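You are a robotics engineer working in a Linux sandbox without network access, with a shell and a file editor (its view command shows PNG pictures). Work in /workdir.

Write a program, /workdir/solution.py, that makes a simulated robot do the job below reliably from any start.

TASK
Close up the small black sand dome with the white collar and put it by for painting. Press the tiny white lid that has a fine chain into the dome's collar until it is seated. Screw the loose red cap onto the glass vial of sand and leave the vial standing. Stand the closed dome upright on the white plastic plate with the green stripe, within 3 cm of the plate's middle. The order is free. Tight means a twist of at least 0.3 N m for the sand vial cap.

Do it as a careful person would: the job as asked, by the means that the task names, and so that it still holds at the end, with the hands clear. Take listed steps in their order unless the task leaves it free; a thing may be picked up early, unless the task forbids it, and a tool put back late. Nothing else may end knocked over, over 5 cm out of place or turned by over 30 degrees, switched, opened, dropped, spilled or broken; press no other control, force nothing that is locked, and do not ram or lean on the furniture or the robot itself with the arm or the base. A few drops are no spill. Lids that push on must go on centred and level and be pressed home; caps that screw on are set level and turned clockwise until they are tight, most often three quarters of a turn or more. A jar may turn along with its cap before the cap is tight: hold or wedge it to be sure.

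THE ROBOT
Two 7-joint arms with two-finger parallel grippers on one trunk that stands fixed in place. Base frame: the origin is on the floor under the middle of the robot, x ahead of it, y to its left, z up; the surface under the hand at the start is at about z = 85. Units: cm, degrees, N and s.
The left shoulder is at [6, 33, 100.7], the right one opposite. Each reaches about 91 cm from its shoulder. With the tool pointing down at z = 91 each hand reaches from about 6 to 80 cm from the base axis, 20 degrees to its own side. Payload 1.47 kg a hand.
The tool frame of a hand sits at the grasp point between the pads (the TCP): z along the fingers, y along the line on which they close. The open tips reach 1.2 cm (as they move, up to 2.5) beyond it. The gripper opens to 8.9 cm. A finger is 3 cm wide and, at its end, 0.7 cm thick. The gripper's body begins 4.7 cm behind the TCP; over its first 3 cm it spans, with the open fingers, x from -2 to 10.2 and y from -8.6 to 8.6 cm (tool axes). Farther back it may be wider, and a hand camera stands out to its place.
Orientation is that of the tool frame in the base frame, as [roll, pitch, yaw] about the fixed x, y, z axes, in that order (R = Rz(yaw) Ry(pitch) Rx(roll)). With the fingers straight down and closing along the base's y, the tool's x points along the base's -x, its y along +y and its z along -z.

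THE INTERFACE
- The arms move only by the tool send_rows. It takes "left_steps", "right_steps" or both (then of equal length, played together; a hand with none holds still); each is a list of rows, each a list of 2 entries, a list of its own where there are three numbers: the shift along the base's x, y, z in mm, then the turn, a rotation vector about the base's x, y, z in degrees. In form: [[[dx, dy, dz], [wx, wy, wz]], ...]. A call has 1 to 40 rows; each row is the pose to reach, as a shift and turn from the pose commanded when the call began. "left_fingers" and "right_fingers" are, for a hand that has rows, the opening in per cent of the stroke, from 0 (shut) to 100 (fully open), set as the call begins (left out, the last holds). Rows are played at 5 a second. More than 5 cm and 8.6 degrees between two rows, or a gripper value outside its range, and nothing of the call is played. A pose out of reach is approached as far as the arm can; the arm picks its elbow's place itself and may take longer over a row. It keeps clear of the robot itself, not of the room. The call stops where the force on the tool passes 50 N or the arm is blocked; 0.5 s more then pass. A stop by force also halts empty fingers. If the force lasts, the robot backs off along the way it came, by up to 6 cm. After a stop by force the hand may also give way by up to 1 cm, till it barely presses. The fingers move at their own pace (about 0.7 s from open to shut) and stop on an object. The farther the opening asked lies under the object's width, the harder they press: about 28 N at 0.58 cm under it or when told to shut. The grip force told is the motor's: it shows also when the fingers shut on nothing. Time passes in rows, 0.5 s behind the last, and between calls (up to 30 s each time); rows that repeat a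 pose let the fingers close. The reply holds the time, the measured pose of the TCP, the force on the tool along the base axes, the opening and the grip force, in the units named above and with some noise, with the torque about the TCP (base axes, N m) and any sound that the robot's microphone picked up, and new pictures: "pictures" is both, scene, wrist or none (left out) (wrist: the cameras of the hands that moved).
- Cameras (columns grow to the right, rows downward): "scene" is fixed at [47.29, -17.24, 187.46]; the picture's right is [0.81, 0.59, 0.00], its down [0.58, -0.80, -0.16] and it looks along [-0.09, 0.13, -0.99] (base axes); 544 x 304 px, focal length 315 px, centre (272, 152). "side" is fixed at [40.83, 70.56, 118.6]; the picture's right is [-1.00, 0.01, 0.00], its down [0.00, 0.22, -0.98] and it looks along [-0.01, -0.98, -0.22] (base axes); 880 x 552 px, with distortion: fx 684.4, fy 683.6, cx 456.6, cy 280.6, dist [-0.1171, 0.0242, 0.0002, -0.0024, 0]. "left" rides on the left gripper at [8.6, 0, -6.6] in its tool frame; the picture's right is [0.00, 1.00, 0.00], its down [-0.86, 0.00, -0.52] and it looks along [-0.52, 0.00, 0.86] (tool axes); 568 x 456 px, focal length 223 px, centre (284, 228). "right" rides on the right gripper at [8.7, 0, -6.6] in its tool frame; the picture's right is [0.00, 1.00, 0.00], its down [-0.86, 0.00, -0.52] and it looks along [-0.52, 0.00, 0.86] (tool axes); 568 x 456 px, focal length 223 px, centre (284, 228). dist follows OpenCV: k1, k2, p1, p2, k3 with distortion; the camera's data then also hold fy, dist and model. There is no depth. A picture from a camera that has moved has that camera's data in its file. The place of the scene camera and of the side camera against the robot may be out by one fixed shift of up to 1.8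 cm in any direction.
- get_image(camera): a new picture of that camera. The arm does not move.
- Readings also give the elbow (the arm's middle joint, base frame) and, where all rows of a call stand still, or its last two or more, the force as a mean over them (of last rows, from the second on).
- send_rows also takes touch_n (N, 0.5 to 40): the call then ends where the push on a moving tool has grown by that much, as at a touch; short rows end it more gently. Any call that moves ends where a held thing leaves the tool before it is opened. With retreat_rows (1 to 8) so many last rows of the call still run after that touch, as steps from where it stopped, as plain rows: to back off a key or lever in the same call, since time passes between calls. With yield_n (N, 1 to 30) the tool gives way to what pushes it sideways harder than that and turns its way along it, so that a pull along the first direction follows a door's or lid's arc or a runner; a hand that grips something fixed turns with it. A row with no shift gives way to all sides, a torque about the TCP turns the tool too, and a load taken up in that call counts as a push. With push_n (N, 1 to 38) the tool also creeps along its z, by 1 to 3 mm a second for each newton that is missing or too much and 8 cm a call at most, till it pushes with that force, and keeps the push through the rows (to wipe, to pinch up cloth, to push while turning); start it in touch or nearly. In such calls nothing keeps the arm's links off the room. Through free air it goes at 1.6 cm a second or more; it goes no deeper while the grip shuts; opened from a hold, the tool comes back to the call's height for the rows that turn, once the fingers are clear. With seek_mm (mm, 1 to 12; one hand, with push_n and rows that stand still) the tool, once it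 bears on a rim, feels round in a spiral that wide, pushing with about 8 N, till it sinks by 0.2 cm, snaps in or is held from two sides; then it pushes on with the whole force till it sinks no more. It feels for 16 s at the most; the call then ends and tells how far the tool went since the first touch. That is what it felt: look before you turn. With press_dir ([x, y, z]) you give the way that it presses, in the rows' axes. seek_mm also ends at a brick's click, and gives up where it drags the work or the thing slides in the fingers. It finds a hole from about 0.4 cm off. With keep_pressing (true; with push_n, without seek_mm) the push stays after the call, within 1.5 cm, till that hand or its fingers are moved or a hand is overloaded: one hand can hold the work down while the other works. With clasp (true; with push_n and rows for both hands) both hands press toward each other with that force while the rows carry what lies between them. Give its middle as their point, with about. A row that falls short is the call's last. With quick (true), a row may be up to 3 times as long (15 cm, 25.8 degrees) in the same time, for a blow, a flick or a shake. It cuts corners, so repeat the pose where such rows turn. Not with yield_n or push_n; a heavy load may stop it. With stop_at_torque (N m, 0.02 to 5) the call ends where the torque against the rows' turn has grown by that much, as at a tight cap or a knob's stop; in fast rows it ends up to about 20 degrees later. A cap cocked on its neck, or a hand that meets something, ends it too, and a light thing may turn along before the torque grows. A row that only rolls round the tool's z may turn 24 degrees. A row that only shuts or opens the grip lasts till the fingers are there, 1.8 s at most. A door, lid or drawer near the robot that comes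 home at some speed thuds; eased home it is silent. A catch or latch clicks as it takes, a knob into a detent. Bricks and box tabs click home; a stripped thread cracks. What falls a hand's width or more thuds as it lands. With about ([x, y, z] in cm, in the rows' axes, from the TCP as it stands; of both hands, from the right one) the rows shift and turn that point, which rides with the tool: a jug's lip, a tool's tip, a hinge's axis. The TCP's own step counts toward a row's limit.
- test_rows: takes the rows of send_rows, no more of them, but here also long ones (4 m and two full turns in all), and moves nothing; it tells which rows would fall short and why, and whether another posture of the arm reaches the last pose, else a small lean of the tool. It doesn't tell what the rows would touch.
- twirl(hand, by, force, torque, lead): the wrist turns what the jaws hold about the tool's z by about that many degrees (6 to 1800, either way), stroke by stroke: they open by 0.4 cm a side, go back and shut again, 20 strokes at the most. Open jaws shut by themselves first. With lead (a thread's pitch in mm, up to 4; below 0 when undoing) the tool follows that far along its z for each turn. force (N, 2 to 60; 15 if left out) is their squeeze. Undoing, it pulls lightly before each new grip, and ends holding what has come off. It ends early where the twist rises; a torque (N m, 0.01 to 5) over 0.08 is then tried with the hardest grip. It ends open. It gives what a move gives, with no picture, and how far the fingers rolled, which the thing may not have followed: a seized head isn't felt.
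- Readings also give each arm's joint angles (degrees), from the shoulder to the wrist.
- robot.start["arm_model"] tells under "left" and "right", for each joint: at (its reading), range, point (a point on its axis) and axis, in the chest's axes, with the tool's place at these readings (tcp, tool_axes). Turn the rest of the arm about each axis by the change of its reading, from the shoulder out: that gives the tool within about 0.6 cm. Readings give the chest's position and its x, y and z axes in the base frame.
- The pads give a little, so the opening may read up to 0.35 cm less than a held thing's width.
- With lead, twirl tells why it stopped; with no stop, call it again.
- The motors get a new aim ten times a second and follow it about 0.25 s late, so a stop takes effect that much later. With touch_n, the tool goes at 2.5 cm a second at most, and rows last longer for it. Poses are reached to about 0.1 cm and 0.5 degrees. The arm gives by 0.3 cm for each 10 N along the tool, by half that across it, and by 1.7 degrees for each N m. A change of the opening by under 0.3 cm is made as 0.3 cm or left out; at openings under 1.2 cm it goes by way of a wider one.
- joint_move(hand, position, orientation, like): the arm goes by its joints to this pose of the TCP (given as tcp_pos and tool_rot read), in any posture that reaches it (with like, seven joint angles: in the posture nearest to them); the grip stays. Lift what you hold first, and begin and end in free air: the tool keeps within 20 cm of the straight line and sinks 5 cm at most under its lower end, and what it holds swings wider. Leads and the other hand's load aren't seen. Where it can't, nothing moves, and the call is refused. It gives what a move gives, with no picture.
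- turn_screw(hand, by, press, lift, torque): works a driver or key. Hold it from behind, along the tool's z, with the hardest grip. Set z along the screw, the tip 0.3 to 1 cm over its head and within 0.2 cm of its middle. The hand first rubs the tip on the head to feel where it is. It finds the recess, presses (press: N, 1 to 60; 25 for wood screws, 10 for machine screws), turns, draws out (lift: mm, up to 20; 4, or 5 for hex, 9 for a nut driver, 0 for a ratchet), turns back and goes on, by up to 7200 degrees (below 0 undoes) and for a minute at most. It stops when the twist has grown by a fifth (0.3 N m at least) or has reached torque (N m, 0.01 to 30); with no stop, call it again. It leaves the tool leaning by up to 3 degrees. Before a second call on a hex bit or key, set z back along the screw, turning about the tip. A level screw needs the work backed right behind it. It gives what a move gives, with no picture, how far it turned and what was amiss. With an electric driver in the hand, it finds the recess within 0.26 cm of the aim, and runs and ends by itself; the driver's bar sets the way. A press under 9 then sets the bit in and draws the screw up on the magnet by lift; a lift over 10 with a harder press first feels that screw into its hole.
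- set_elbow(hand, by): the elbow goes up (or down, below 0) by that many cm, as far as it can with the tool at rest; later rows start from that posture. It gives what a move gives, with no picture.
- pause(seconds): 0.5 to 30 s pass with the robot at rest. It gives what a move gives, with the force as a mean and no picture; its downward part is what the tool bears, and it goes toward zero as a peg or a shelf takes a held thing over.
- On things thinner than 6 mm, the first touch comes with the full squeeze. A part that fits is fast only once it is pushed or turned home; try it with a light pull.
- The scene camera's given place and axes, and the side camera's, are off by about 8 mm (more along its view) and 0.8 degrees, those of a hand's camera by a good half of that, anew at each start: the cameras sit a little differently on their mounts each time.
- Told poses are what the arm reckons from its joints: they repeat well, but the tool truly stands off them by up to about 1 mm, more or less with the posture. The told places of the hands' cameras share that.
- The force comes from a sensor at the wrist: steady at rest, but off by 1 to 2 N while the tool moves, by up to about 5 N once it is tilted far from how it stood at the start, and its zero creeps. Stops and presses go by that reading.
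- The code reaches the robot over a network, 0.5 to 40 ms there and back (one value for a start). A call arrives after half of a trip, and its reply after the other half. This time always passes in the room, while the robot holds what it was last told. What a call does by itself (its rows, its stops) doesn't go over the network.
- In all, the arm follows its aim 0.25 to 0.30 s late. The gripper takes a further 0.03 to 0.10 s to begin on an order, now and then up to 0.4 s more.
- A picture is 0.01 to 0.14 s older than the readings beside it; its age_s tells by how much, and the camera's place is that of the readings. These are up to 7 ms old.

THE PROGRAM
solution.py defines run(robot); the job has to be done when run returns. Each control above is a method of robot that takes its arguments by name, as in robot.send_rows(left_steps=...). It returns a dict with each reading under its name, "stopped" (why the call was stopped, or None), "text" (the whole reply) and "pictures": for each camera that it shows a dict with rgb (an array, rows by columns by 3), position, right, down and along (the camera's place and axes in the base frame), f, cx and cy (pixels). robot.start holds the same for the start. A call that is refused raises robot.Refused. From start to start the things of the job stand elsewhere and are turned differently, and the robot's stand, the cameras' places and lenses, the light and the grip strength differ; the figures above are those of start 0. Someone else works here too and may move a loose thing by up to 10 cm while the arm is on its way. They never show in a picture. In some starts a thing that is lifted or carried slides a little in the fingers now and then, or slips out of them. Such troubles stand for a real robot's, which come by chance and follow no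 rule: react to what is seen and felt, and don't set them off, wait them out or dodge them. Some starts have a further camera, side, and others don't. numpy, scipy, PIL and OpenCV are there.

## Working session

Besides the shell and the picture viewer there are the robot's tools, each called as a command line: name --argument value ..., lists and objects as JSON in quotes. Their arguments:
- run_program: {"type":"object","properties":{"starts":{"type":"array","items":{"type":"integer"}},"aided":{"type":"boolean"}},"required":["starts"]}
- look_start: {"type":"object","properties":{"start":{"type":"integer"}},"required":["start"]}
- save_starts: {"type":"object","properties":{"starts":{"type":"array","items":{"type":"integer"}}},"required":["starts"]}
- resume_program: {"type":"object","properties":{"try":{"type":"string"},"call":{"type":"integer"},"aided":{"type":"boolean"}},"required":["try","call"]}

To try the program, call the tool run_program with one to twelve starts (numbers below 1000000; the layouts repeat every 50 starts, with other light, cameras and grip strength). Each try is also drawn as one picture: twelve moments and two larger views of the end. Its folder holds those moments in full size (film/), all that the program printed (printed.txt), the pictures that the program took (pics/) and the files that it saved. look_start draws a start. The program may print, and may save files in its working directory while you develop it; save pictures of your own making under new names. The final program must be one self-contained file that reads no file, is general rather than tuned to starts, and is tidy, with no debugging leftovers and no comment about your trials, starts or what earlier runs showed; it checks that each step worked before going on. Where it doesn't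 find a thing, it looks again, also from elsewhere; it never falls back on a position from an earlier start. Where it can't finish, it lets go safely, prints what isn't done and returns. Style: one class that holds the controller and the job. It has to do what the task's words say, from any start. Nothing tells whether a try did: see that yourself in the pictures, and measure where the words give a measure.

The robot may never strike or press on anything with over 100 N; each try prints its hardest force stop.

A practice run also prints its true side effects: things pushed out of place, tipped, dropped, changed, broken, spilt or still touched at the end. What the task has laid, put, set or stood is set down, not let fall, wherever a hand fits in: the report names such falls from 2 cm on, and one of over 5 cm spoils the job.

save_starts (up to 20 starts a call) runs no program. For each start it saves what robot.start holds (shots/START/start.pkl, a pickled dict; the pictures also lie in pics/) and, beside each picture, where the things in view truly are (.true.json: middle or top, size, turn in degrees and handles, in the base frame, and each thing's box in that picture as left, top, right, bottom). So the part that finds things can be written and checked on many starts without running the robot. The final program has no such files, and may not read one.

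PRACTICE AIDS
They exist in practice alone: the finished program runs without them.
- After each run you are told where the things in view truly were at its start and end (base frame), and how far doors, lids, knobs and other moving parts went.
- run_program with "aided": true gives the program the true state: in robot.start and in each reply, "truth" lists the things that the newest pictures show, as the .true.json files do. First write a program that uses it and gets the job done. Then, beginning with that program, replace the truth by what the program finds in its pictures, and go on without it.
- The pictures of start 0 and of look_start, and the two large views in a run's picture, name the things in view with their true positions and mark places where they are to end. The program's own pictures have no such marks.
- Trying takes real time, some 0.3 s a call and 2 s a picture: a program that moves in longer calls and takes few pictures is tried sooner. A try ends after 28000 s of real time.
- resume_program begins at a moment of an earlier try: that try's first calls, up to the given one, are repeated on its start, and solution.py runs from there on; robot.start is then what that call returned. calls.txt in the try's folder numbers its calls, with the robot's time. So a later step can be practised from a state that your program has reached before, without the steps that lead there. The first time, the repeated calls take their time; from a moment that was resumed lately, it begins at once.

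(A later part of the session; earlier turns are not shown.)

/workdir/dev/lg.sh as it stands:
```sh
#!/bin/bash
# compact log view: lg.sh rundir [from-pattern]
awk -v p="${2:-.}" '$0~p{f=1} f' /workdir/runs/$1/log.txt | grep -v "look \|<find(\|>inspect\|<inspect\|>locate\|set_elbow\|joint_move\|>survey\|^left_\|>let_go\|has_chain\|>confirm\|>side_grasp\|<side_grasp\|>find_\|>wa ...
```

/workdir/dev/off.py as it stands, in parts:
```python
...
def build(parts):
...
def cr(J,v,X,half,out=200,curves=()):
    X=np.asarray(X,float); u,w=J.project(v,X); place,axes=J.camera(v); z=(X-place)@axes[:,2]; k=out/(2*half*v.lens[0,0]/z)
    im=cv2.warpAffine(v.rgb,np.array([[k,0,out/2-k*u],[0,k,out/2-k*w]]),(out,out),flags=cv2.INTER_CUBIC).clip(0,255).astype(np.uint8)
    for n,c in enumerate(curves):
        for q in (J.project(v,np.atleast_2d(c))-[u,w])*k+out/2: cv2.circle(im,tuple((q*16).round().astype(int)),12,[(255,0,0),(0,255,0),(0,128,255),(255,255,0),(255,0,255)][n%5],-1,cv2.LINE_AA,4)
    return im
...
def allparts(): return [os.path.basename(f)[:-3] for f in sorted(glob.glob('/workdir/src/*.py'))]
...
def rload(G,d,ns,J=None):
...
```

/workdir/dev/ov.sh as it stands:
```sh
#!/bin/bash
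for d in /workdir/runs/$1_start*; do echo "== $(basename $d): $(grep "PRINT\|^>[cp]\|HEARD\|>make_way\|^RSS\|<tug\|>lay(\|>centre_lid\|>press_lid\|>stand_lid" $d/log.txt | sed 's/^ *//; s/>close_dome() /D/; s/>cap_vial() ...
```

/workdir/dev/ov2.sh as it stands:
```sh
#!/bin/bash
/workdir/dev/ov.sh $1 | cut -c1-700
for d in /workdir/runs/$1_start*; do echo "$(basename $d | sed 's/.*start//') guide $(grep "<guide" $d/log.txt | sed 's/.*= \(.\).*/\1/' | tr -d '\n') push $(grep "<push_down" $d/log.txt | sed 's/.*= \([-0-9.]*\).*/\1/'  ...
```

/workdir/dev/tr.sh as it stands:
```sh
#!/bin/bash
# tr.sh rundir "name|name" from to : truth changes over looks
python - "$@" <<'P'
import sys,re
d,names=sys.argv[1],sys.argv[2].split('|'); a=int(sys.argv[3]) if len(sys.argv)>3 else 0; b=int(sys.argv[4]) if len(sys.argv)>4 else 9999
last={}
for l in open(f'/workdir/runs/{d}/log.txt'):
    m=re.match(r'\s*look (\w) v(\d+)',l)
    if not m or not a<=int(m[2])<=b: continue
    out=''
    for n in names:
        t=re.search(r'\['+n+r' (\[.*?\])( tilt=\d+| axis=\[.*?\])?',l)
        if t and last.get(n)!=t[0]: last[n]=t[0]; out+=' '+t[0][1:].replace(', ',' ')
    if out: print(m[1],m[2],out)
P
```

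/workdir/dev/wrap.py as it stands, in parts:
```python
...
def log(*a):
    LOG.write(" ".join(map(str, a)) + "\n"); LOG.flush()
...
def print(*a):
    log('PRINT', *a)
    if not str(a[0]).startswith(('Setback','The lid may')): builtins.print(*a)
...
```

run_program --starts '[109,111,112,113,114,115,116,117]' --aided true

```text
start 109: the program ran to its end; ended at 866 s after 336 calls; force stops 0; side effects: none; picture: runs/058_start109/film.png
truly, at the start (base frame, cm): sand dome middle [38.9, 7.4, 87.2], turned -53.0 degrees; sand vial middle [51.8, -17.5, 88.3], turned -66.0 degrees; styrene plate middle [46.0, -33.7, 85.2], turned -55.0 degrees; sand vial cap middle [51.0, -23.0, 85.5], turned -90.0 degrees; pin vice middle [56.7, -15.3, 85.4], turned 84.0 degrees; fine paint brush middle [59.9, -27.3, 85.3], turned 82.0 degrees; ruled memo pad middle [64.7, 13.5, 85.2], turned -128.0 degrees; needle file middle [56.7, 33.5, 85.1], turned -86.0 degrees; steam dome middle [69.4, 10.6, 89.4], turned -124.0 degrees; red marking pen middle [63.7, 22.6, 85.3], turned 136.0 degrees; soft dusting brush middle [64.5, -29.0, 85.5], turned 96.0 degrees; glue cap middle [72.2, 18.7, 92.0], turned -78.0 degrees; chained dome lid middle [68.6, 16.3, 86.0], turned 19.0 degrees; engine black jar lid middle [70.0, -18.0, 88.8], turned -90.0 degrees; small parts bag middle [67.4, 21.4, 85.2]
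truly, at the end (base frame, cm): sand dome middle [46.1, -33.8, 87.5], turned -46.0 degrees; sand vial middle [51.7, -17.6, 88.3], turned -67.0 degrees; styrene plate middle [46.1, -33.7, 85.2], turned -54.0 degrees; chained dome lid middle [46.1, -33.9, 89.5], turned -36.0 degrees; sand vial cap middle [51.7, -17.6, 91.4], turned -106.0 degrees; needle file middle [56.7, 33.5, 85.1], turned -86.0 degrees; lid blank middle [58.0, 44.0, 85.5], turned -90.0 degrees; sanding block middle [61.0, -45.0, 86.5], turned -82.0 degrees; lid blank middle [59.5, 48.5, 85.5], turned -90.0 degrees; raw lid casting middle [58.0, 53.5, 85.7], turned -90.0 degrees; fine paint brush middle [59.9, -27.3, 85.3], turned 82.0 degrees; silicone lid mould middle [63.0, 35.0, 86.6], turned -90.0 degrees; raw lid casting middle [59.5, 57.5, 85.7], turned -90.0 degrees; part-a bottle cap middle [71.5, 45.0, 95.8], turned -80.0 degrees; soft dusting brush middle [64.5, -29.0, 85.5], turned 96.0 degrees; pin vice middle [56.7, -15.3, 85.4], turned 84.0 degrees
truly, parts that move: parts box lid turns from 0 (shut) to 105 (open) degrees: -0 at the start, -0 to -0 on the way, -0 at the end; lid chain toggle turns from 0 (shut) to 110 (open) degrees: -9.2 at the start, -11.6 to 110 on the way, 110 at the end; locomotive bell turns from 0 (shut) to 50 (open) degrees: 0 at the start, 0 to 0 on the way, 0 at the end; leading wheels turns from 0 (shut) to 360 (open) degrees: -0 at the start, -0 to -0 on the way, -0 at the end; smokebox door turns from 0 (shut) to 100 (open) degrees: 0 at the start, 0 to 0 on the way, 0 at the end; second lid chain link turns from 0 (shut) to 110 (open) degrees: -52.9 at the start, -52.9 to -52.9 on the way, -52.9 at the end
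All done.

start 111: the program ran to its end; ended at 919 s after 359 calls; force stops 0; side effects: none; picture: runs/058_start111/film.png
truly, at the start (base frame, cm): sand dome middle [39.6, -3.4, 87.2], turned 10.0 degrees; sand vial middle [47.6, -8.1, 88.3], turned -149.0 degrees; styrene plate middle [36.7, -29.1, 85.2], turned 84.0 degrees; sand vial cap middle [51.0, -23.0, 85.5], turned -90.0 degrees; brass wire offcut middle [56.0, -3.5, 85.2], turned -88.0 degrees; fine paint brush middle [59.9, -27.3, 85.3], turned 82.0 degrees; pin vice middle [56.7, -15.3, 85.4], turned 84.0 degrees; ruled memo pad middle [64.7, 13.5, 85.2], turned -128.0 degrees; needle file middle [56.7, 33.5, 85.1], turned -86.0 degrees; red marking pen middle [63.7, 22.6, 85.3], turned 136.0 degrees; steam dome middle [69.4, 10.6, 89.4], turned -124.0 degrees; soft dusting brush middle [64.5, -29.0, 85.5], turned 96.0 degrees; sanding block middle [61.0, -45.0, 86.5], turned -82.0 degrees; chained dome lid middle [68.6, 16.3, 86.0], turned 19.0 degrees; glue cap middle [72.2, 18.7, 92.0], turned -78.0 degrees; small parts bag middle [67.4, 21.4, 85.2]
truly, at the end (base frame, cm): sand dome middle [36.7, -29.2, 87.5], turned 8.0 degrees; sand vial middle [47.5, -8.2, 88.3], turned -151.0 degrees; styrene plate middle [36.7, -29.1, 85.2], turned 84.0 degrees; chained dome lid middle [36.7, -29.2, 89.5], turned 133.0 degrees; needle file middle [56.7, 33.5, 85.1], turned -86.0 degrees; lid blank middle [58.0, 44.0, 85.5], turned -90.0 degrees; sanding block middle [61.0, -45.0, 86.5], turned -82.0 degrees; lid blank middle [59.5, 48.5, 85.5], turned -90.0 degrees; raw lid casting middle [58.0, 53.5, 85.7], turned -90.0 degrees; fine paint brush middle [59.9, -27.3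, 85.3], turned 82.0 degrees; silicone lid mould middle [63.0, 35.0, 86.6], turned -90.0 degrees; sand vial cap middle [47.5, -8.2, 91.4], turned -75.0 degrees; raw lid casting middle [59.5, 57.5, 85.7], turned -90.0 degrees; part-a bottle cap middle [71.5, 45.0, 95.8], turned -80.0 degrees; soft dusting brush middle [64.5, -29.0, 85.5], turned 96.0 degrees; pin vice middle [56.7, -15.3, 85.4], turned 84.0 degrees
truly, parts that move: parts box lid turns from 0 (shut) to 105 (open) degrees: -0 at the start, -0 to -0 on the way, -0 at the end; smokebox door turns from 0 (shut) to 100 (open) degrees: 0 at the start, 0 to 0 on the way, 0 at the end; leading wheels turns from 0 (shut) to 360 (open) degrees: -0 at the start, -0 to -0 on the way, -0 at the end; lid chain toggle turns from 0 (shut) to 110 (open) degrees: -9.2 at the start, -46.7 to 16.7 on the way, 3.7 at the end; first lid chain link turns from 0 (shut) to 110 (open) degrees: -48.7 at the start, -49.5 to -48.7 on the way, -49.5 at the end
All done.

start 112: the program ran to its end; ended at 1451 s after 586 calls; force stops 0; side effects: none; picture: runs/058_start112/film.png
truly, at the start (base frame, cm): sand dome middle [38.4, 14.4, 87.2], turned 119.0 degrees; sand vial middle [43.5, 1.6, 88.3], turned 83.0 degrees; styrene plate middle [36.2, -10.4, 85.2], turned -174.0 degrees; sand vial cap middle [51.0, -13.0, 85.5], turned -90.0 degrees; pin vice middle [56.7, -5.3, 85.4], turned 84.0 degrees; fine paint brush middle [59.9, -17.3, 85.3], turned 82.0 degrees; brass wire offcut middle [56.0, 6.5, 85.2], turned -88.0 degrees; soft dusting brush middle [64.5, -19.0, 85.5], turned 96.0 degrees; engine black jar lid middle [70.0, -8.0, 88.8], turned -90.0 degrees; sanding block middle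 [61.0, -35.0, 86.5], turned -82.0 degrees; ruled memo pad middle [64.7, 23.5, 85.2], turned -128.0 degrees; steam dome middle [69.4, 20.6, 89.4], turned -124.0 degrees; engine black paint jar middle [70.0, -8.0, 87.0], turned -90.0 degrees; red marking pen middle [63.7, 32.6, 85.3], turned 136.0 degrees; lid chain toggle middle [66.9, 25.4, 85.6], turned to -9.2 degrees (shut 0.0, open 110.0); needle file middle [56.7, 43.5, 85.1], turned -86.0 degrees
truly, at the end (base frame, cm): sand dome middle [36.3, -10.5, 87.5], turned 120.0 degrees; sand vial middle [43.5, 1.6, 88.3], turned 82.0 degrees; styrene plate middle [36.2, -10.4, 85.2], turned -174.0 degrees; needle file middle [56.7, 43.5, 85.1], turned -86.0 degrees; chained dome lid middle [36.3, -10.5, 89.5], turned -73.0 degrees; sanding block middle [61.0, -35.0, 86.5], turned -82.0 degrees; lid chain toggle middle [36.3, -10.7, 86.6], turned to -0.3 degrees (shut 0.0, open 110.0); silicone lid mould middle [63.0, 45.0, 86.6], turned -90.0 degrees; red marking pen middle [63.7, 32.6, 85.3], turned 136.0 degrees; bench rag middle [64.3, -52.3, 85.1], its own corners [[56.7, -44.6, 85.1], [57.8, -60.4, 85.2], [71.5, -59.7, 85.1], [70.4, -44.0, 85.1]], 100% lying open; fine paint brush middle [59.9, -17.3, 85.3], turned 82.0 degrees
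truly, parts that move: lid chain toggle turns from 0 (shut) to 110 (open) degrees: -9.2 at the start, -52.5 to 61.5 on the way, -0.3 at the end; smokebox door turns from 0 (shut) to 100 (open) degrees: 0 at the start, 0 to 0 on the way, 0 at the end; near coupling rod turns from 0 (shut) to 360 (open) degrees: 0 at the start, 0 to 0 on the way, 0 at the end; first driving wheels turns from 0 (shut) to 360 (open) degrees: -0 at the start, -0 to -0 on the way, -0 at the end; parts box lid turns from 0 (shut) to 105 (open) degrees: -0 at the start, -0 to -0 on the way, -0 at the end; first lid chain link turns from 0 (shut) to 110 (open) degrees: -44.8 at the start, -110 to -42.9 on the way, -45.9 at the end; second lid chain link turns from 0 (shut) to 110 (open) degrees: 0 at the start, -13.3 to 94.5 on the way, -0 at the end
All done.

start 113: the program ran to its end; ended at 707 s after 267 calls; force stops 0; side effects: none; picture: runs/058_start113/film.png
truly, at the start (base frame, cm): sand dome middle [43.7, -2.2, 87.2], turned -51.0 degrees; sand vial middle [38.8, -17.7, 88.3], turned -37.0 degrees; styrene plate middle [40.7, -28.8, 85.2], turned -92.0 degrees; sand vial cap middle [51.0, -18.0, 85.5], turned -90.0 degrees; brass wire offcut middle [56.0, 1.5, 85.2], turned -88.0 degrees; pin vice middle [56.7, -10.3, 85.4], turned 84.0 degrees; fine paint brush middle [59.9, -22.3, 85.3], turned 82.0 degrees; soft dusting brush middle [64.5, -24.0, 85.5], turned 96.0 degrees; steam dome middle [69.4, 15.6, 89.4], turned -124.0 degrees; ruled memo pad middle [64.7, 18.5, 85.2], turned -128.0 degrees; sanding block middle [61.0, -40.0, 86.5], turned -82.0 degrees; lid chain toggle middle [66.9, 20.4, 85.6], turned to -9.2 degrees (shut 0.0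, open 110.0); engine black jar lid middle [70.0, -13.0, 88.8], turned -90.0 degrees; red marking pen middle [63.7, 27.6, 85.3], turned 136.0 degrees; glue cap middle [72.2, 23.7, 92.0], turned -78.0 degrees; chained dome lid middle [68.6, 21.3, 86.0], turned 19.0 degrees
truly, at the end (base frame, cm): sand dome middle [40.6, -28.7, 87.5], turned -57.0 degrees; sand vial middle [38.9, -17.6, 88.3], turned -37.0 degrees; styrene plate middle [40.7, -28.8, 85.2], turned -92.0 degrees; chained dome lid middle [40.6, -28.7, 89.5], turned -117.0 degrees; lid chain toggle middle [40.5, -28.9, 86.5], turned to 0.2 degrees (shut 0.0, open 110.0); sand vial cap middle [38.9, -17.6, 91.4], turned -90.0 degrees; needle file middle [56.7, 38.5, 85.1], turned -86.0 degrees; sanding block middle [61.0, -40.0, 86.5], turned -82.0 degrees; silicone lid mould middle [63.0, 40.0, 86.6], turned -90.0 degrees; fine paint brush middle [59.9, -22.3, 85.3], turned 82.0 degrees; red marking pen middle [63.7, 27.6, 85.3], turned 136.0 degrees
truly, parts that move: lid chain toggle turns from 0 (shut) to 110 (open) degrees: -9.2 at the start, -35.5 to 7.2 on the way, 0.2 at the end; parts box lid turns from 0 (shut) to 105 (open) degrees: -0 at the start, -0 to -0 on the way, -0 at the end; locomotive bell turns from 0 (shut) to 50 (open) degrees: 0 at the start, 0 to 0 on the way, 0 at the end; smokebox door turns from 0 (shut) to 100 (open) degrees: 0 at the start, 0 to 0 on the way, 0 at the end; first driving wheels turns from 0 (shut) to 360 (open) degrees: -0 at the start, -0 to -0 on the way, -0 at the end; first lid chain link turns from 0 (shut) to 110 (open) degrees: -47.8 at the start, -67.9 to -46.9 on the way, -46.9 at the end
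All done.

start 114: the program ran to its end; ended at 714 s after 299 calls; force stops 0; side effects: none; picture: runs/058_start114/film.png
truly, at the start (base frame, cm): sand dome middle [31.0, 1.3, 87.2], turned -70.0 degrees; sand vial middle [34.0, -19.1, 88.3], turned 54.0 degrees; styrene plate middle [36.2, -12.1, 85.2], turned -3.0 degrees; brass wire offcut middle [51.0, -3.5, 85.2], turned -88.0 degrees; sand vial cap middle [46.0, -23.0, 85.5], turned -90.0 degrees; ruled memo pad middle [59.7, 13.5, 85.2], turned -128.0 degrees; steam dome middle [64.4, 10.6, 89.4], turned -124.0 degrees; red marking pen middle [58.7, 22.6, 85.3], turned 136.0 degrees; lid chain toggle middle [61.9, 15.4, 85.6], turned to -9.2 degrees (shut 0.0, open 110.0); pin vice middle [51.7, -15.3, 85.4], turned 84.0 degrees; glue cap middle [67.2, 18.7, 92.0], turned -78.0 degrees; chained dome lid middle [63.6, 16.3, 86.0], turned 19.0 degrees; needle file middle [51.7, 33.5, 85.1], turned -86.0 degrees; small parts bag middle [62.4, 21.4, 85.2]; fine paint brush middle [54.9, -27.3, 85.3], turned 82.0 degrees; glue bottle middle [67.2, 18.7, 89.1], turned -78.0 degrees
truly, at the end (base frame, cm): sand dome middle [36.3, -12.1, 87.5], turned -64.0 degrees; sand vial middle [34.1, -19.1, 88.3], turned 53.0 degrees; styrene plate middle [36.2, -12.1, 85.2], turned -3.0 degrees; sand vial cap middle [34.1, -19.1, 91.4], turned -98.0 degrees; needle file middle [51.7, 33.5, 85.1], turned -86.0 degrees; sanding block middle [56.0, -45.0, 86.5], turned -82.0 degrees; chained dome lid middle [36.3, -12.2, 89.5], turned -116.0 degrees; fine paint brush middle [54.9, -27.3, 85.3], turned 82.0 degrees; silicone lid mould middle [58.0, 35.0, 86.6], turned -90.0 degrees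; lid chain toggle middle [36.2, -12.3, 86.5], turned to 0.3 degrees (shut 0.0, open 110.0); part-a bottle cap middle [66.5, 45.0, 95.8], turned -80.0 degrees; raw lid casting middle [54.5, 57.5, 85.7], turned -90.0 degrees; soft dusting brush middle [59.5, -29.0, 85.5], turned 96.0 degrees; part-b bottle cap middle [68.0, 51.5, 95.8], turned -80.0 degrees; pin vice middle [51.7, -15.3, 85.4], turned 84.0 degrees; mixing cup middle [56.0, 62.5, 87.4], turned -90.0 degrees
truly, parts that move: lid chain toggle turns from 0 (shut) to 110 (open) degrees: -9.2 at the start, -25.9 to 20.7 on the way, 0.3 at the end; parts box lid turns from 0 (shut) to 105 (open) degrees: -0 at the start, -0 to -0 on the way, -0 at the end; smokebox door turns from 0 (shut) to 100 (open) degrees: 0 at the start, 0 to 0 on the way, 0 at the end; locomotive bell turns from 0 (shut) to 50 (open) degrees: 0 at the start, 0 to 0 on the way, 0 at the end; leading wheels turns from 0 (shut) to 360 (open) degrees: -0 at the start, -0 to -0 on the way, -0 at the end
All done.

start 115: the program ran to its end; ended at 655 s after 259 calls; force stops 0; side effects: none; picture: runs/058_start115/film.png
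truly, at the start (base frame, cm): sand dome middle [45.1, -0.7, 87.2], turned -54.0 degrees; sand vial middle [54.5, -1.6, 88.3], turned 179.0 degrees; styrene plate middle [42.5, -34.1, 85.2], turned -8.0 degrees; sand vial cap middle [56.0, -18.0, 85.5], turned -90.0 degrees; fine paint brush middle [64.9, -22.4, 85.3], turned 82.0 degrees; pin vice middle [61.7, -10.3, 85.4], turned 84.0 degrees; sanding block middle [66.0, -40.0, 86.5], turned -82.0 degrees; soft dusting brush middle [69.5, -24.0, 85.5], turned 96.0 degrees; ruled memo pad middle [69.7, 18.5, 85.2], turned -128.0 degrees; steam dome middle [74.4, 15.6, 89.4], turned -124.0 degrees; engine black jar lid middle [75.0, -13.0, 88.8], turned -90.0 degrees; red marking pen middle [68.7, 27.6, 85.3], turned 136.0 degrees; needle file middle [61.7, 38.5, 85.1], turned -86.0 degrees; engine black paint jar middle [75.0, -13.0, 87.0], turned -90.0 degrees; chained dome lid middle [73.6, 21.3, 86.0], turned 19.0 degrees
truly, at the end (base frame, cm): sand dome middle [42.5, -34.0, 87.5], turned -40.0 degrees; sand vial middle [54.5, -1.6, 88.3], turned 178.0 degrees; styrene plate middle [42.5, -34.1, 85.2], turned -8.0 degrees; chained dome lid middle [42.6, -34.0, 89.5], turned -96.0 degrees; needle file middle [61.7, 38.5, 85.1], turned -86.0 degrees; lid blank middle [63.0, 49.0, 85.5], turned -90.0 degrees; sanding block middle [66.0, -40.0, 86.5], turned -82.0 degrees; lid blank middle [64.5, 53.5, 85.5], turned -90.0 degrees; silicone lid mould middle [68.0, 40.0, 86.6], turned -90.0 degrees
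truly, parts that move: lid chain toggle turns from 0 (shut) to 110 (open) degrees: -9.2 at the start, -10.3 to 20.2 on the way, 2.5 at the end; locomotive bell turns from 0 (shut) to 50 (open) degrees: 0 at the start, 0 to 0 on the way, 0 at the end; smokebox door turns from 0 (shut) to 100 (open) degrees: 0 at the start, 0 to 0 on the way, 0 at the end; parts box lid turns from 0 (shut) to 105 (open) degrees: -0 at the start, -0 to -0 on the way, -0 at the end; first lid chain link turns from 0 (shut) to 110 (open) degrees: -38 at the start, -38.2 to -37.9 on the way, -37.9 at the end
All done.

start 116: the program ran to its end; ended at 683 s after 270 calls; force stops 0; side effects: none; picture: runs/058_start116/film.png
truly, at the start (base frame, cm): sand dome middle [41.8, -5.2, 87.2], turned 130.0 degrees; sand vial middle [51.0, 12.7, 88.3], turned -172.0 degrees; styrene plate middle [38.7, -17.4, 85.2], turned -2.0 degrees; sand vial cap middle [51.0, -23.0, 85.5], turned -90.0 degrees; pin vice middle [56.7, -15.3, 85.4], turned 84.0 degrees; brass wire offcut middle [56.0, -3.5, 85.2], turned -88.0 degrees; fine paint brush middle [59.9, -27.3, 85.3], turned 82.0 degrees; soft dusting brush middle [64.5, -29.0, 85.5], turned 96.0 degrees; engine black jar lid middle [70.0, -18.0, 88.8], turned -90.0 degrees; ruled memo pad middle [64.7, 13.5, 85.2], turned -128.0 degrees; needle file middle [56.7, 33.5, 85.1], turned -86.0 degrees; steam dome middle [69.4, 10.6, 89.4], turned -124.0 degrees; red marking pen middle [63.7, 22.6, 85.3], turned 136.0 degrees; engine black paint jar middle [70.0, -18.0, 87.0], turned -90.0 degrees; lid chain toggle middle [66.9, 15.4, 85.6], turned to -9.2 degrees (shut 0.0, open 110.0); glue cap middle [72.2, 18.7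, 92.0], turned -78.0 degrees
truly, at the end (base frame, cm): sand dome middle [38.8, -17.4, 87.5], turned 133.0 degrees; sand vial middle [51.0, 12.8, 88.3], turned -172.0 degrees; styrene plate middle [38.7, -17.4, 85.2], turned -2.0 degrees; chained dome lid middle [38.8, -17.4, 89.5], turned -103.0 degrees; lid chain toggle middle [38.6, -17.6, 86.5], turned to 0.1 degrees (shut 0.0, open 110.0); needle file middle [56.7, 33.5, 85.1], turned -86.0 degrees; lid blank middle [58.0, 44.0, 85.5], turned -90.0 degrees; sand vial cap middle [51.0, 12.8, 91.4], turned -69.0 degrees; sanding block middle [61.0, -45.0, 86.5], turned -82.0 degrees; lid blank middle [59.5, 48.5, 85.5], turned -90.0 degrees; raw lid casting middle [58.0, 53.5, 85.7], turned -90.0 degrees; fine paint brush middle [59.9, -27.3, 85.3], turned 82.0 degrees; silicone lid mould middle [63.0, 35.0, 86.6], turned -90.0 degrees; soft dusting brush middle [64.5, -29.0, 85.5], turned 96.0 degrees; pin vice middle [56.7, -15.3, 85.4], turned 84.0 degrees
truly, parts that move: lid chain toggle turns from 0 (shut) to 110 (open) degrees: -9.2 at the start, -10.4 to 38.8 on the way, 0.1 at the end; parts box lid turns from 0 (shut) to 105 (open) degrees: -0 at the start, -0 to -0 on the way, -0 at the end; smokebox door turns from 0 (shut) to 100 (open) degrees: 0 at the start, 0 to 0 on the way, 0 at the end; leading wheels turns from 0 (shut) to 360 (open) degrees: -0 at the start, -0 to -0 on the way, -0 at the end; first lid chain link turns from 0 (shut) to 110 (open) degrees: -51.2 at the start, -52.2 to -50.7 on the way, -50.8 at the end; third lid chain link turns from 0 (shut) to 110 (open) degrees: -0 at the start, -0 to -0 on the way, 0 at the end
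All done.

start 117: the program ran to its end; ended at 655 s after 259 calls; force stops 0; side effects: none; picture: runs/058_start117/film.png
truly, at the start (base frame, cm): sand dome middle [44.7, 7.1, 87.2], turned -101.0 degrees; sand vial middle [58.1, 7.2, 88.3], turned 52.0 degrees; styrene plate middle [43.6, -17.9, 85.2], turned 31.0 degrees; sand vial cap middle [56.0, -23.0, 85.5], turned -90.0 degrees; pin vice middle [61.7, -15.3, 85.4], turned 84.0 degrees; brass wire offcut middle [61.0, -3.5, 85.2], turned -88.0 degrees; fine paint brush middle [64.9, -27.4, 85.3], turned 82.0 degrees; soft dusting brush middle [69.5, -29.0, 85.5], turned 96.0 degrees; engine black jar lid middle [75.0, -18.0, 88.8], turned -90.0 degrees
truly, at the end (base frame, cm): sand dome middle [43.7, -17.8, 87.5], turned -95.0 degrees; sand vial middle [58.1, 7.4, 88.3], turned 46.0 degrees; styrene plate middle [43.6, -17.9, 85.2], turned 31.0 degrees; chained dome lid middle [43.7, -17.9, 89.5], turned -84.0 degrees; lid chain toggle middle [43.7, -18.1, 86.6], turned to -45.0 degrees (shut 0.0, open 110.0); needle file middle [61.7, 33.5, 85.1], turned -86.0 degrees; sanding block middle [66.0, -45.0, 86.5], turned -82.0 degrees; lid blank middle [64.5, 48.5, 85.5], turned -90.0 degrees; fine paint brush middle [64.9, -27.4, 85.3], turned 82.0 degrees
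truly, parts that move: lid chain toggle turns from 0 (shut) to 110 (open) degrees: -9.2 at the start, -45 to 14.9 on the way, -45 at the end; smokebox door turns from 0 (shut) to 100 (open) degrees: 0 at the start, 0 to 0 on the way, 0 at the end; locomotive bell turns from 0 (shut) to 50 (open) degrees: 0 at the start, 0 to 0 on the way, 0 at the end; leading wheels turns from 0 (shut) to 360 (open) degrees: -0 at the start, -0 to -0 on the way, -0 at the end; parts box lid turns from 0 (shut) to 105 (open) degrees: -0 at the start, -0 to -0 on the way, -0 at the end
All done.
```

```bash
cd /workdir; dev/ov2.sh 058
```

```text
== 058_start109: D#26 HEARD thud !(left hand): LEFT D#74 tugT stand D#142 centre D#174 press HEARD snap D#190 V#198 V#271 P#278 lay#317 P#321 All done. RSS 297 CPU 169.012002165 
== 058_start111: D#24 !the dome is not where it was lay#72 D#77 !(left hand): LEFT D#124 tugT stand D#191 press HEARD snap D#216 V#224 V#296 P#302 lay#340 P#344 All done. RSS 297 CPU 167.736270045 
== 058_start112: D#26 !(left hand): LEFT D#68 !the dome is not where it was lay#124 !(left hand): LEFT D#128 lay#168 tugT stand D#213 press D#239 !the fingers missed the lid D#254 press D#278 stand D#306 press D#332 stand D#360 press D#385 stand D#414 press HEARD snap D#431 V#440 V#521 P#527 lay#567 P#571 All done. RSS 298 CPU 203.697545168 
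== 058_start113: D#24 tugT stand D#87 centre D#113 press HEARD snap D#129 V#137 way#152 lay#166 V#170 V#243 P#249 All done. RSS 299 CPU 134.799426698 
== 058_start114: D#26 tugT stand D#93 centre D#119 press HEARD snap D#135 V#143 V#227 P#233 lay#277 P#281 All done. RSS 297 CPU 115.569406253 
== 058_start115: D#26 tugT stand D#90 press HEARD snap D#115 V#123 V#196 P#202 lay#239 P#243 All done. RSS 296 CPU 115.780306693 
== 058_start116: D#26 tugT stand D#83 centre D#109 press HEARD snap D#125 V#133 V#205 P#211 lay#249 P#253 All done. RSS 298 CPU 120.376559636 
== 058_start117: D#26 tugT stand D#86 press HEARD snap D#111 V#119 V#195 P#201 lay#238 P#242 All done. RSS 300 CPU 115.393428947 
109 guide FTT push -0.01 -0.01 0.68 0.66  rim 89.37 89.37  T 85.03 lid [46.1 -33.9 89.5] tilt=2 cap [51.7 -17.6 91.4] tilt=0
111 guide  push 0.05 -0.02 0.03 1.14 1.11 0.70 0.67  rim 89.38 89.36 89.34  T 85.05 lid [36.7 -29.2 89.5] tilt=1 cap [47.5 -8.2 91.4] tilt=0
112 guide  push 0.03 0.03 -0.03 1.18 1.08 1.10 1.11 1.15 1.13 1.09 1.11 1.11 1.05 1.04 1.08 1.02 1.02 1.04 1.05 0.66 0.66  rim 89.33 89.37 89.35  T 85.01 lid [36.3 -10.5 89.5] tilt=1 cap [43.5 1.6 91.4] tilt=0
113 guide TT push -0.02 0.68 0.69  rim 89.42  T 85.07 lid [40.6 -28.7 89.5] tilt=1 cap [38.9 -17.6 91.4] tilt=0
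114 guide TT push -0.03 0.66 0.65  rim 89.36  T 85.02 lid [36.3 -12.2 89.5] tilt=1 cap [34.1 -19.1 91.4] tilt=0
115 guide  push -0.02 1.10 1.10 1.10 0.65  rim 89.33  T 84.99 lid [42.6 -34.0 89.5] tilt=1 cap [54.5 -1.6 91.4] tilt=0
116 guide TT push 0.04 0.66 0.69  rim 89.29  T 84.99 lid [38.8 -17.4 89.5] tilt=1 cap [51.0 12.8 91.4] tilt=0
117 guide  push -0.02 1.12 1.14 0.69 0.63  rim 89.36  T 85.03 lid [43.7 -17.9 89.5] tilt=1 cap [58.1 7.4 91.4] tilt=0
```

```bash
cd /workdir; for s in 111 112 115 117; do echo "== $s"; dev/lg.sh 058_start$s ">thread_lid" 150 | grep -v "choose\|dome_hind\|watch_posts\|shows\|push_down(\|unwind\|holds" | awk '/>press_lid/{exit} {print}' | grep -v "^ mv.*g 0.0" | head -70; done
```

```text
== 111
 >thread_lid([39.58 -3.47 89.38]) #60 t=212
 >align((<v67>,<v65>,<v68>),[39.58 -3.47 89.38]) #68 t=234
 climb ([39.42 -3.19 89.14],0.27)
 climb ([39.58 -3.47 89.38],-0.15)
 !align Setback('the dome is not where it was') #68
 !thread_lid Setback('the dome is not where it was') #68
 !close_dome Setback('the dome is not where it was') #68
PRINT Setback: the dome is not where it was
>recover() #68 t=234
 >free_spots(left,[39.65 -1.98 97.47]) #72 t=246
 <free_spots = (([47. 12. 85.03],-4.56),([47. 9. 85.03],-4.47),([44. 9. 85.03],-4.36),([44. 12. 85.03],-4.32)..)
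 >lay(left,(([47. 12. 85.03],-4.56),([47. 9. 85.03],-4.47),([44. 9. 85.03],-4.36),([44. 12. 85.03],-4.32)..)) #72 t=246
 mv l #75 [46.98, 13.7, 87.54] [90. -62. 0.] F [0.1, 2.2, -1.0] Tz 0.03 g 1.41 16.4 stop 
>close_dome() #77 t=267
 <locate = [34.23 -1.09 89.38]
 <locate = [47.52 -8.2 84.89]
 >feel_collar([34.23 -1.09 89.38]) #101 t=310
 <push_down = -0.02
 <feel_collar = [34.23 -1.09 89.36]
 >take(left,lid) #105 t=325
 <locate = [46.45 12.25 85.68 84.31 76. ]
 >pick(left,lid,[46.45 12.25 85.68 84.31 76. ]) #113 t=340
 mv l #116 [46.61, 13.45, 87.9] [83. -62. 0.] F [-0.4, 1.9, -1.5] Tz 0.11 g 1.96 0.1 
 mv l #117 [46.62, 13.42, 87.54] [83. -62. -0.] F [-0.3, 2.2, -0.9] Tz 0.11 g 1.96 0.0 stop 
 >thread_lid([34.23 -1.09 89.36]) #120 t=372
 STOP 122 stopped in row 5 (left hand): the held thing left the tool; the commanded pose is now the measured one
 mv l #122 [39.82, 6.48, 97.1] [197. -1. 1.] F [-0.2, -0.1, -0.1] Tz 0.0 g 0.92 0.0 stop [20 -8 17 125 3 62 53] [33.9 0.4 96.4 280. 14.1 1.4] clock: 3
 !thread_lid Setback('stopped in row 5 (left hand): the held thing left the tool; the commanded pose is now the measured one') #122
 !close_dome Setback('stopped in row 5 (left hand): the held thing left the tool; the commanded pose is now the measured one') #122
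PRINT Setback: stopped in row 5 (left hand): the held thing left the tool; the commanded pose is now the measured one
>recover() #122 t=378
>close_dome() #124 t=383
 <locate = [34.23 -1.08 89.31]
 <locate = [47.51 -8.19 84.88]
 >feel_collar([34.23 -1.08 89.31]) #138 t=409
 <push_down = 0.03
 <feel_collar = [34.23 -1.08 89.34]
 >take(left,lid) #142 t=424
 <locate = [35.84 4.26 85.65 194.63 76. ]
 >pick(left,lid,[35.84 4.26 85.65 194.63 76. ]) #158 t=461
 mv l #162 [34.69, 4.25, 87.89] [179. -62. 0.] F [1.0, 1.6, -1.1] Tz -0.23 g 1.96 0.1 
 mv l #163 [34.69, 4.23, 87.5] [179. -62. 0.] F [1.4, 1.3, -0.7] Tz -0.2 g 1.96 0.1 stop 
 >thread_lid([34.23 -1.08 89.34]) #166 t=493
 >align((<v173>,<v171>,<v174>),[34.23 -1.08 89.34]) #174 t=513
 climb ([34.21 -0.95 89.32],0.67)
 climb ([34.21 -0.72 89.12],0.67)
 climb ([34.06 -0.83 89.21],0.77)
 climb ([34.28 -1.13 89.25],0.64)
 <align = [34.23 -1.08 89.34]
 <find_bar = ([34.04 -0.87 91.06],[0.8 0.58 -0.15])
 >tug([33.67 0.08 94.16],[34.23 -1.08 89.34]) #176 t=530
 <tug = True
 >stand_lid((<v184>,<v186>,<v187>),[34.23 -1.08 89.34]) #187 t=542
 climb ([34.31 -1.17 91.43 107.77 1.27],0.43)
 mv l #189 [33.43, 0.77, 91.97] [280. 11. 16.] F [0.2, 0.7, -0.1] Tz -0.02 g 1.41 16.6 stop 
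<close_dome = False
>close_dome() #191 t=552
 <locate = [34.23 -0.97 89.49]
 <lid_on_dome = [34.29 -1.06 90.04 323.54 0. ]
== 112
 >thread_lid([38.4 14.51 89.33]) #64 t=214
 STOP 66 stopped in row 14 (left hand): the held thing left the tool; the commanded pose is now the measured one
 mv l #66 [45.4, 18.78, 97.44] [280. 14. -7.] F [-0.3, -0.6, 0.3] Tz -0.01 g 0.84 0.0 stop [-10 -10 21 126 21 66 101] [38.4 15.9 96.3 280. 13.9 -6.4] 
 !thread_lid Setback('stopped in row 14 (left hand): the held thing left the tool; the commanded pose is now the measured one') #66
 !close_dome Setback('stopped in row 14 (left hand): the held thing left the tool; the commanded pose is now the measured one') #66
PRINT Setback: stopped in row 14 (left hand): the held thing left the tool; the commanded pose is now the measured one
>recover() #66 t=223
>close_dome() #68 t=227
 <locate = [38.41 14.51 89.34]
 <locate = [43.53 1.67 84.89]
 >feel_collar([38.41 14.51 89.34]) #82 t=253
 <push_down = 0.03
 <feel_collar = [38.41 14.51 89.37]
 >take(left,lid) #86 t=267
 <locate = [49.29 24.18 85.76 39.82 76. ]
 >pick(left,lid,[49.29 24.18 85.76 39.82 76. ]) #102 t=303
 mv l #105 [50.15, 24.98, 87.93] [41. -62. 0.] F [-0.5, -0.7, -0.3] Tz -0.05 g 1.96 0.0 
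 mv l #106 [50.16, 25.0, 87.5] [41. -62. -0.] F [-0.2, -0.5, 0.5] Tz -0.06 g 1.96 0.0 stop 
 >thread_lid([38.41 14.51 89.37]) #109 t=334
 >align((<v118>,<v115>,<v119>),[38.41 14.51 89.37]) #119 t=360
 climb ([38.27 14.6 89.23],0.25)
 climb ([38.41 14.51 89.37],-0.15)
 !align Setback('the dome is not where it was') #119
 !thread_lid Setback('the dome is not where it was') #119
 !close_dome Setback('the dome is not where it was') #119
PRINT Setback: the dome is not where it was
>recover() #119 t=360
 >free_spots(left,[38.23 15.85 97.45]) #124 t=373
 <free_spots = (([50. 15. 85.04],-3.47),([47. 12. 85.04],-3.20),([47. 15. 85.04],-2.94),([50. 18. 85.04],-2.78)..)
 >lay(left,(([50. 15. 85.04],-3.47),([47. 12. 85.04],-3.20),([47. 15. 85.04],-2.94),([50. 18. 85.04],-2.78)..)) #124 t=373
 STOP 126 stopped in row 10 (left hand): the held thing left the tool; the commanded pose is now the measured one
 mv l #126 [49.87, 22.89, 93.87] [116. -15. -0.] F [-0.4, -0.3, 0.3] Tz 0.01 g 0.88 0.1 stop [19 -8 -11 133 15 46 -65] [47. 10.8 92. 90. -62. 0. ] clo
 !lay Setback('stopped in row 10 (left hand): the held thing left the tool; the commanded pose is now the measured one') #126
 !recover Setback('stopped in row 10 (left hand): the held thing left the tool; the commanded pose is now the measured one') #126
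PRINT Setback: stopped in row 10 (left hand): the held thing left the tool; the commanded pose is now the measured one
>recover() #126 t=380
>close_dome() #128 t=385
 <locate = [36.44 23.18 89.38]
 <locate = [43.51 1.68 84.92]
 >feel_collar([36.44 23.18 89.38]) #150 t=427
 <push_down = -0.03
 <feel_collar = [36.44 23.18 89.35]
 >take(left,lid) #154 t=441
 <locate = [51.38 22.92 85.64 -32.43 76. ]
 >pick(left,lid,[51.38 22.92 85.64 -32.43 76. ]) #162 t=455
 mv l #164 [51.42, 22.92, 88.18] [149. 30. 0.] F [-0.3, -0.1, 0.0] Tz -0.03 g 1.93 0.0 
 mv l #165 [51.44, 22.92, 87.93] [149. 30. -0.] F [0.0, -0.4, 0.3] Tz -0.04 g 1.93 0.1 stop 
 >free_spots(left,[51.38 22.92 85.64 -32.43 76. ]) #168 t=483
 <free_spots = (([47. 12. 85.01],-4.36),([50. 15. 85.01],-3.97),([44. 12. 85.01],-2.99),([50. 12. 85.01],-2.80)..)
 >lay(left,(([47. 12. 85.01],-4.36),([50. 15. 85.01],-3.97),([44. 12. 85.01],-2.99),([50. 12. 85.01],-2.80)..)) #168 t=483
 mv l #171 [47.01, 12.38, 87.92] [270. 30. 0.] F [-0.8, -0.1, 0.7] Tz 0.05 g 1.44 18.3 stop 
 <locate = [47.04 12.38 85.67 85.88 76. ]
 >pick(left,lid,[47.04 12.38 85.67 85.88 76. ]) #183 t=516
 mv l #186 [47.12, 13.61, 87.86] [86. -62. 0.] F [-0.8, -0.8, 0.3] Tz 0.09 g 1.96 0.1 
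 mv l #187 [47.12, 13.63, 87.52] [87. -62. 0.] F [-0.7, -0.7, 0.8] Tz 0.07 g 1.96 0.0 stop 
 >thread_lid([36.44 23.18 89.35]) #190 t=544
 >align((<v197>,<v195>,<v198>),[36.44 23.18 89.35]) #198 t=568
 climb ([36.4 23.34 89.26],0.51)
 climb ([36.43 23.46 89.2],0.58)
 climb ([36.28 23.31 89.17],0.62)
 climb ([36.46 23.08 89.24],0.73)
 <align = [36.44 23.18 89.35]
 <find_bar = ([36.53 22.97 91.07],[0.35 0.93 -0.07])
 >tug([36.11 24.86 94.29],[36.44 23.18 89.35]) #200 t=585
 <tug = True
 >stand_lid((<v206>,<v208>,<v209>),[36.44 23.18 89.35]) #209 t=596
 climb ([36.37 23.31 91.34 -92.56 3.92],0.45)
 mv l #211 [36.13, 25.09, 91.7] [280. 18. -1.] F [-0.5, -0.4, 0.5] Tz 0.02 g 1.4 17.8 stop 
<close_dome = False
>close_dome() #213 t=606
== 115
 >thread_lid([44.03 7.17 89.33]) #67 t=217
 >align((<v74>,<v72>,<v75>),[44.03 7.17 89.33]) #75 t=240
 climb ([43.97 7.07 89.28],0.58)
 climb ([44.06 7.29 89.08],0.61)
 climb ([43.83 7.27 89.14],0.61)
 climb ([44.04 7.03 89.16],0.71)
 <align = [44.03 7.17 89.33]
 <find_bar = ([43.8 6.81 91.03],[-0.86 0.49 -0.13])
 >tug([44.57 8.99 94.17],[44.03 7.17 89.33]) #77 t=258
 <tug = True
 >stand_lid((<v83>,<v85>,<v86>),[44.03 7.17 89.33]) #86 t=268
 climb ([44.21 7.39 91.48 120.86 7.01],0.45)
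 mv l #88 [44.48, 8.82, 91.95] [280. 6. -20.] F [-0.3, 0.1, 0.4] Tz 0.0 g 1.39 16.4 stop 
<close_dome = False
>close_dome() #90 t=278
 <locate = [44.05 7.07 89.38]
 <lid_on_dome = [44.02 7.24 90.1 132.22 0. ]
== 117
 >thread_lid([44.67 7.18 89.36]) #62 t=209
 >align((<v70>,<v67>,<v71>),[44.67 7.18 89.36]) #71 t=233
 climb ([44.52 7.11 89.33],0.60)
 climb ([44.58 7.28 89.21],0.60)
 climb ([44.47 7.18 89.28],0.62)
 climb ([44.68 6.97 89.14],0.76)
 <align = [44.67 7.18 89.36]
 <find_bar = ([44.53 7.08 91.17],[0.89 0.35 -0.28])
 >tug([44.92 8.73 94.1 ],[44.67 7.18 89.36]) #73 t=250
 <tug = True
 >stand_lid((<v79>,<v81>,<v82>),[44.67 7.18 89.36]) #82 t=260
 climb ([44.82 7.34 91.38 18.73 -6.72],0.43)
 mv l #84 [45.15, 8.8, 91.82] [280. 15. -18.] F [-0.1, 0.4, 0.1] Tz 0.02 g 1.39 17.7 stop 
<close_dome = False
>close_dome() #86 t=270
 <locate = [44.82 7.11 89.47]
 <lid_on_dome = [44.82 7.06 89.94 322.38 0. ]
```

```bash
cd /workdir; for s in 111 112 115 117; do echo "== $s"; dev/tr.sh 058_start$s "dome|lid" 40 225 | cut -c1-100; done
```

```text
== 111
l 41  dome [39.6 -3.4 87.2] tilt=0 lid [68.6 16.3 86.0] tilt=76
r 65  lid [39.6 -3.3 94.2] tilt=6
r 67  dome [34.3 -1.0 87.2] tilt=0
l 79  lid [46.5 12.2 85.7] tilt=75
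l 126  lid [36.1 4.4 85.7] tilt=75
r 171  lid [34.2 -0.9 94.0] tilt=3
r 173  lid [34.2 -0.8 94.0] tilt=3
r 178  lid [34.4 -1.0 91.1] tilt=3
r 180  dome [34.2 -1.0 87.2] tilt=1 lid [34.4 -1.0 91.6] tilt=3
r 182  dome [34.3 -0.9 87.4] tilt=6 lid [34.4 -1.0 91.8] tilt=3
r 184  dome [34.2 -0.8 87.2] tilt=0 lid [34.4 -1.1 91.2] tilt=3
r 186  lid [34.4 -1.0 91.1] tilt=3
l 194  lid [34.4 -1.0 89.7] tilt=36
l 218  dome [34.5 -1.0 87.2] tilt=0 lid [34.6 -1.0 89.2] tilt=0
== 112
l 40  dome [38.4 14.4 87.2] tilt=0 lid [68.6 26.3 86.0] tilt=76
l 70  lid [49.2 24.0 85.7] tilt=75
r 115  lid [38.4 14.4 94.2] tilt=2
r 118  dome [36.4 23.1 87.2] tilt=0
l 130  lid [51.2 22.9 85.7] tilt=75
l 175  lid [47.0 12.2 85.7] tilt=75
r 195  lid [36.4 23.2 94.0] tilt=1
r 197  lid [36.4 23.1 94.0] tilt=1
r 202  lid [36.3 23.4 91.1] tilt=1
r 204  dome [36.4 23.2 87.4] tilt=2 lid [36.4 23.4 91.6] tilt=1
r 206  dome [36.5 23.2 87.2] tilt=0 lid [36.4 23.3 91.0] tilt=1
l 216  lid [36.4 23.3 89.8] tilt=15
== 115
l 41  dome [44.0 7.2 87.2] tilt=0 lid [73.6 21.3 86.0] tilt=76
r 72  lid [44.0 7.1 94.1] tilt=10
r 79  lid [44.3 7.4 91.2] tilt=10
r 81  dome [44.1 7.1 87.4] tilt=2 lid [44.2 7.4 91.7] tilt=10
r 83  dome [44.1 7.1 87.2] tilt=0 lid [44.2 7.4 91.2] tilt=10
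l 93  lid [44.1 7.2 89.8] tilt=15
l 117  dome [44.4 7.3 87.2] tilt=0 lid [44.4 7.3 89.2] tilt=0
== 117
l 41  dome [44.7 7.1 87.2] tilt=0 lid [73.6 16.3 86.0] tilt=76
r 67  lid [44.6 7.1 94.0] tilt=4
r 75  lid [44.8 7.2 91.0] tilt=4
r 77  dome [44.7 7.1 87.3] tilt=3 lid [44.7 7.2 91.5] tilt=4
r 79  dome [44.8 7.1 87.2] tilt=0 lid [44.8 7.2 91.1] tilt=4
r 81  lid [44.8 7.2 91.0] tilt=4
l 89  lid [44.8 6.9 89.7] tilt=28
l 113  dome [45.0 6.7 87.2] tilt=0 lid [45.0 6.7 89.2] tilt=0
```

```bash
cd /workdir/dev; cat > t.py <<'EOF'
from off import *
G=build(allparts()); rows=[]
for d,ns,c in (('058_start112',[195,197,198,206,208],[36.4,23.2]),('058_start117',[67,70,71,79,81],[44.7,7.1])):
    J,V=rload(G,d,ns)
    rows.append(np.hstack([cr(J,v,[*c,92.3 if k<3 else 90.3],2.6 if k<3 else 1.8,380) for k,v in enumerate(V)]))
cv2.imwrite('/tmp/a.png',np.vstack(rows)[...,::-1])
EOF
python t.py
```

```text
(no output)
```

View /tmp/a.png

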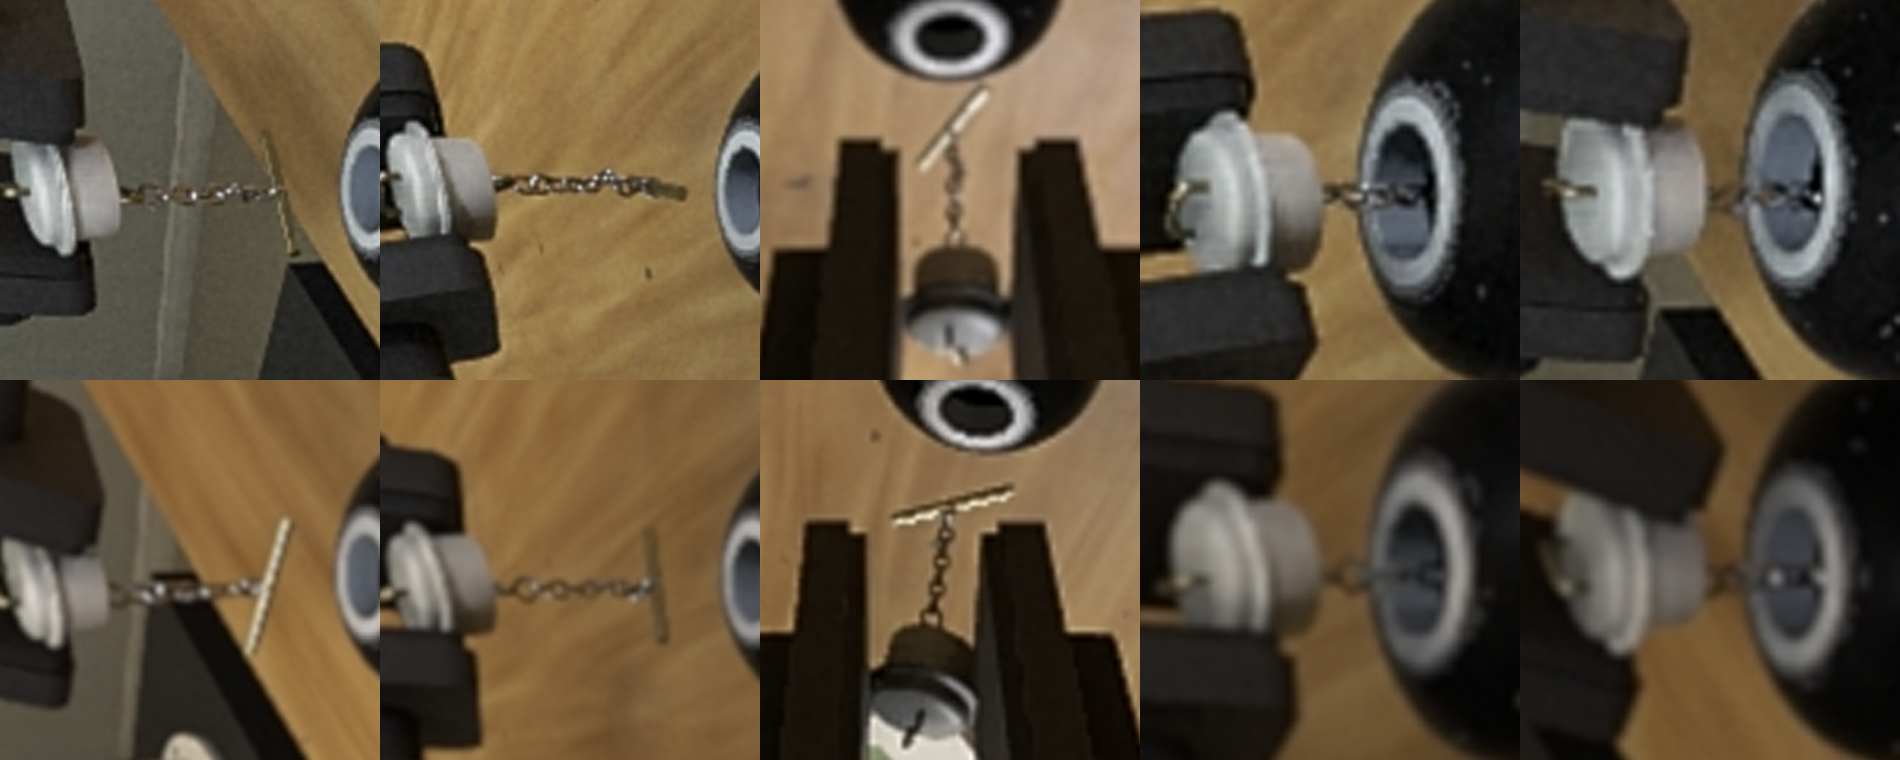

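```bash
cd /workdir; python - <<'EOF'
import glob,re,numpy as np
for d in sorted(glob.glob('runs/05[0-48]_start*')):
    try: L=open(d+'/log.txt').read().split('\n')
    except: continue
    for i,l in enumerate(L):
        if '>stand_lid' in l:
            c0=np.array(re.findall(r'\[(.*?)\]',l)[0].split(),float)
            rest=L[i:i+60]; mv=[x for x in rest if 'mv l' in x]; lo=[x for x in rest if '<lid_on_dome' in x]; co=[x for x in rest if '<locate' in x]; cl=[x for x in rest[:4] if 'climb' in x]
            if not lo or 'None' in lo[0]: continue
            f=lambda x: np.array(re.findall(r'\[(.*?)\]',x)[0].replace(',',' ').split(),float)
            lid,c=f(lo[0]),f(co[0]); a=re.findall(r'\[(.*?)\]',mv[0])
            o=(lid-c)[:2]
            print(d[5:],'off %.2f dir %4.0f'%(np.linalg.norm(o),np.degrees(np.arctan2(o[1],o[0]))%360),'dome moved',(c-c0)[:2].round(2),'ang',a[1].split(),'tilt',f(cl[0])[3:].round() if cl else '', 'z %.2f'%(lid[2]-c0[2]), 'stop' in mv[0])
EOF
```

```text
Traceback (most recent call last):
  File "<stdin>", line 13, in <module>
ValueError: operands could not be broadcast together with shapes (5,) (3,) 
```

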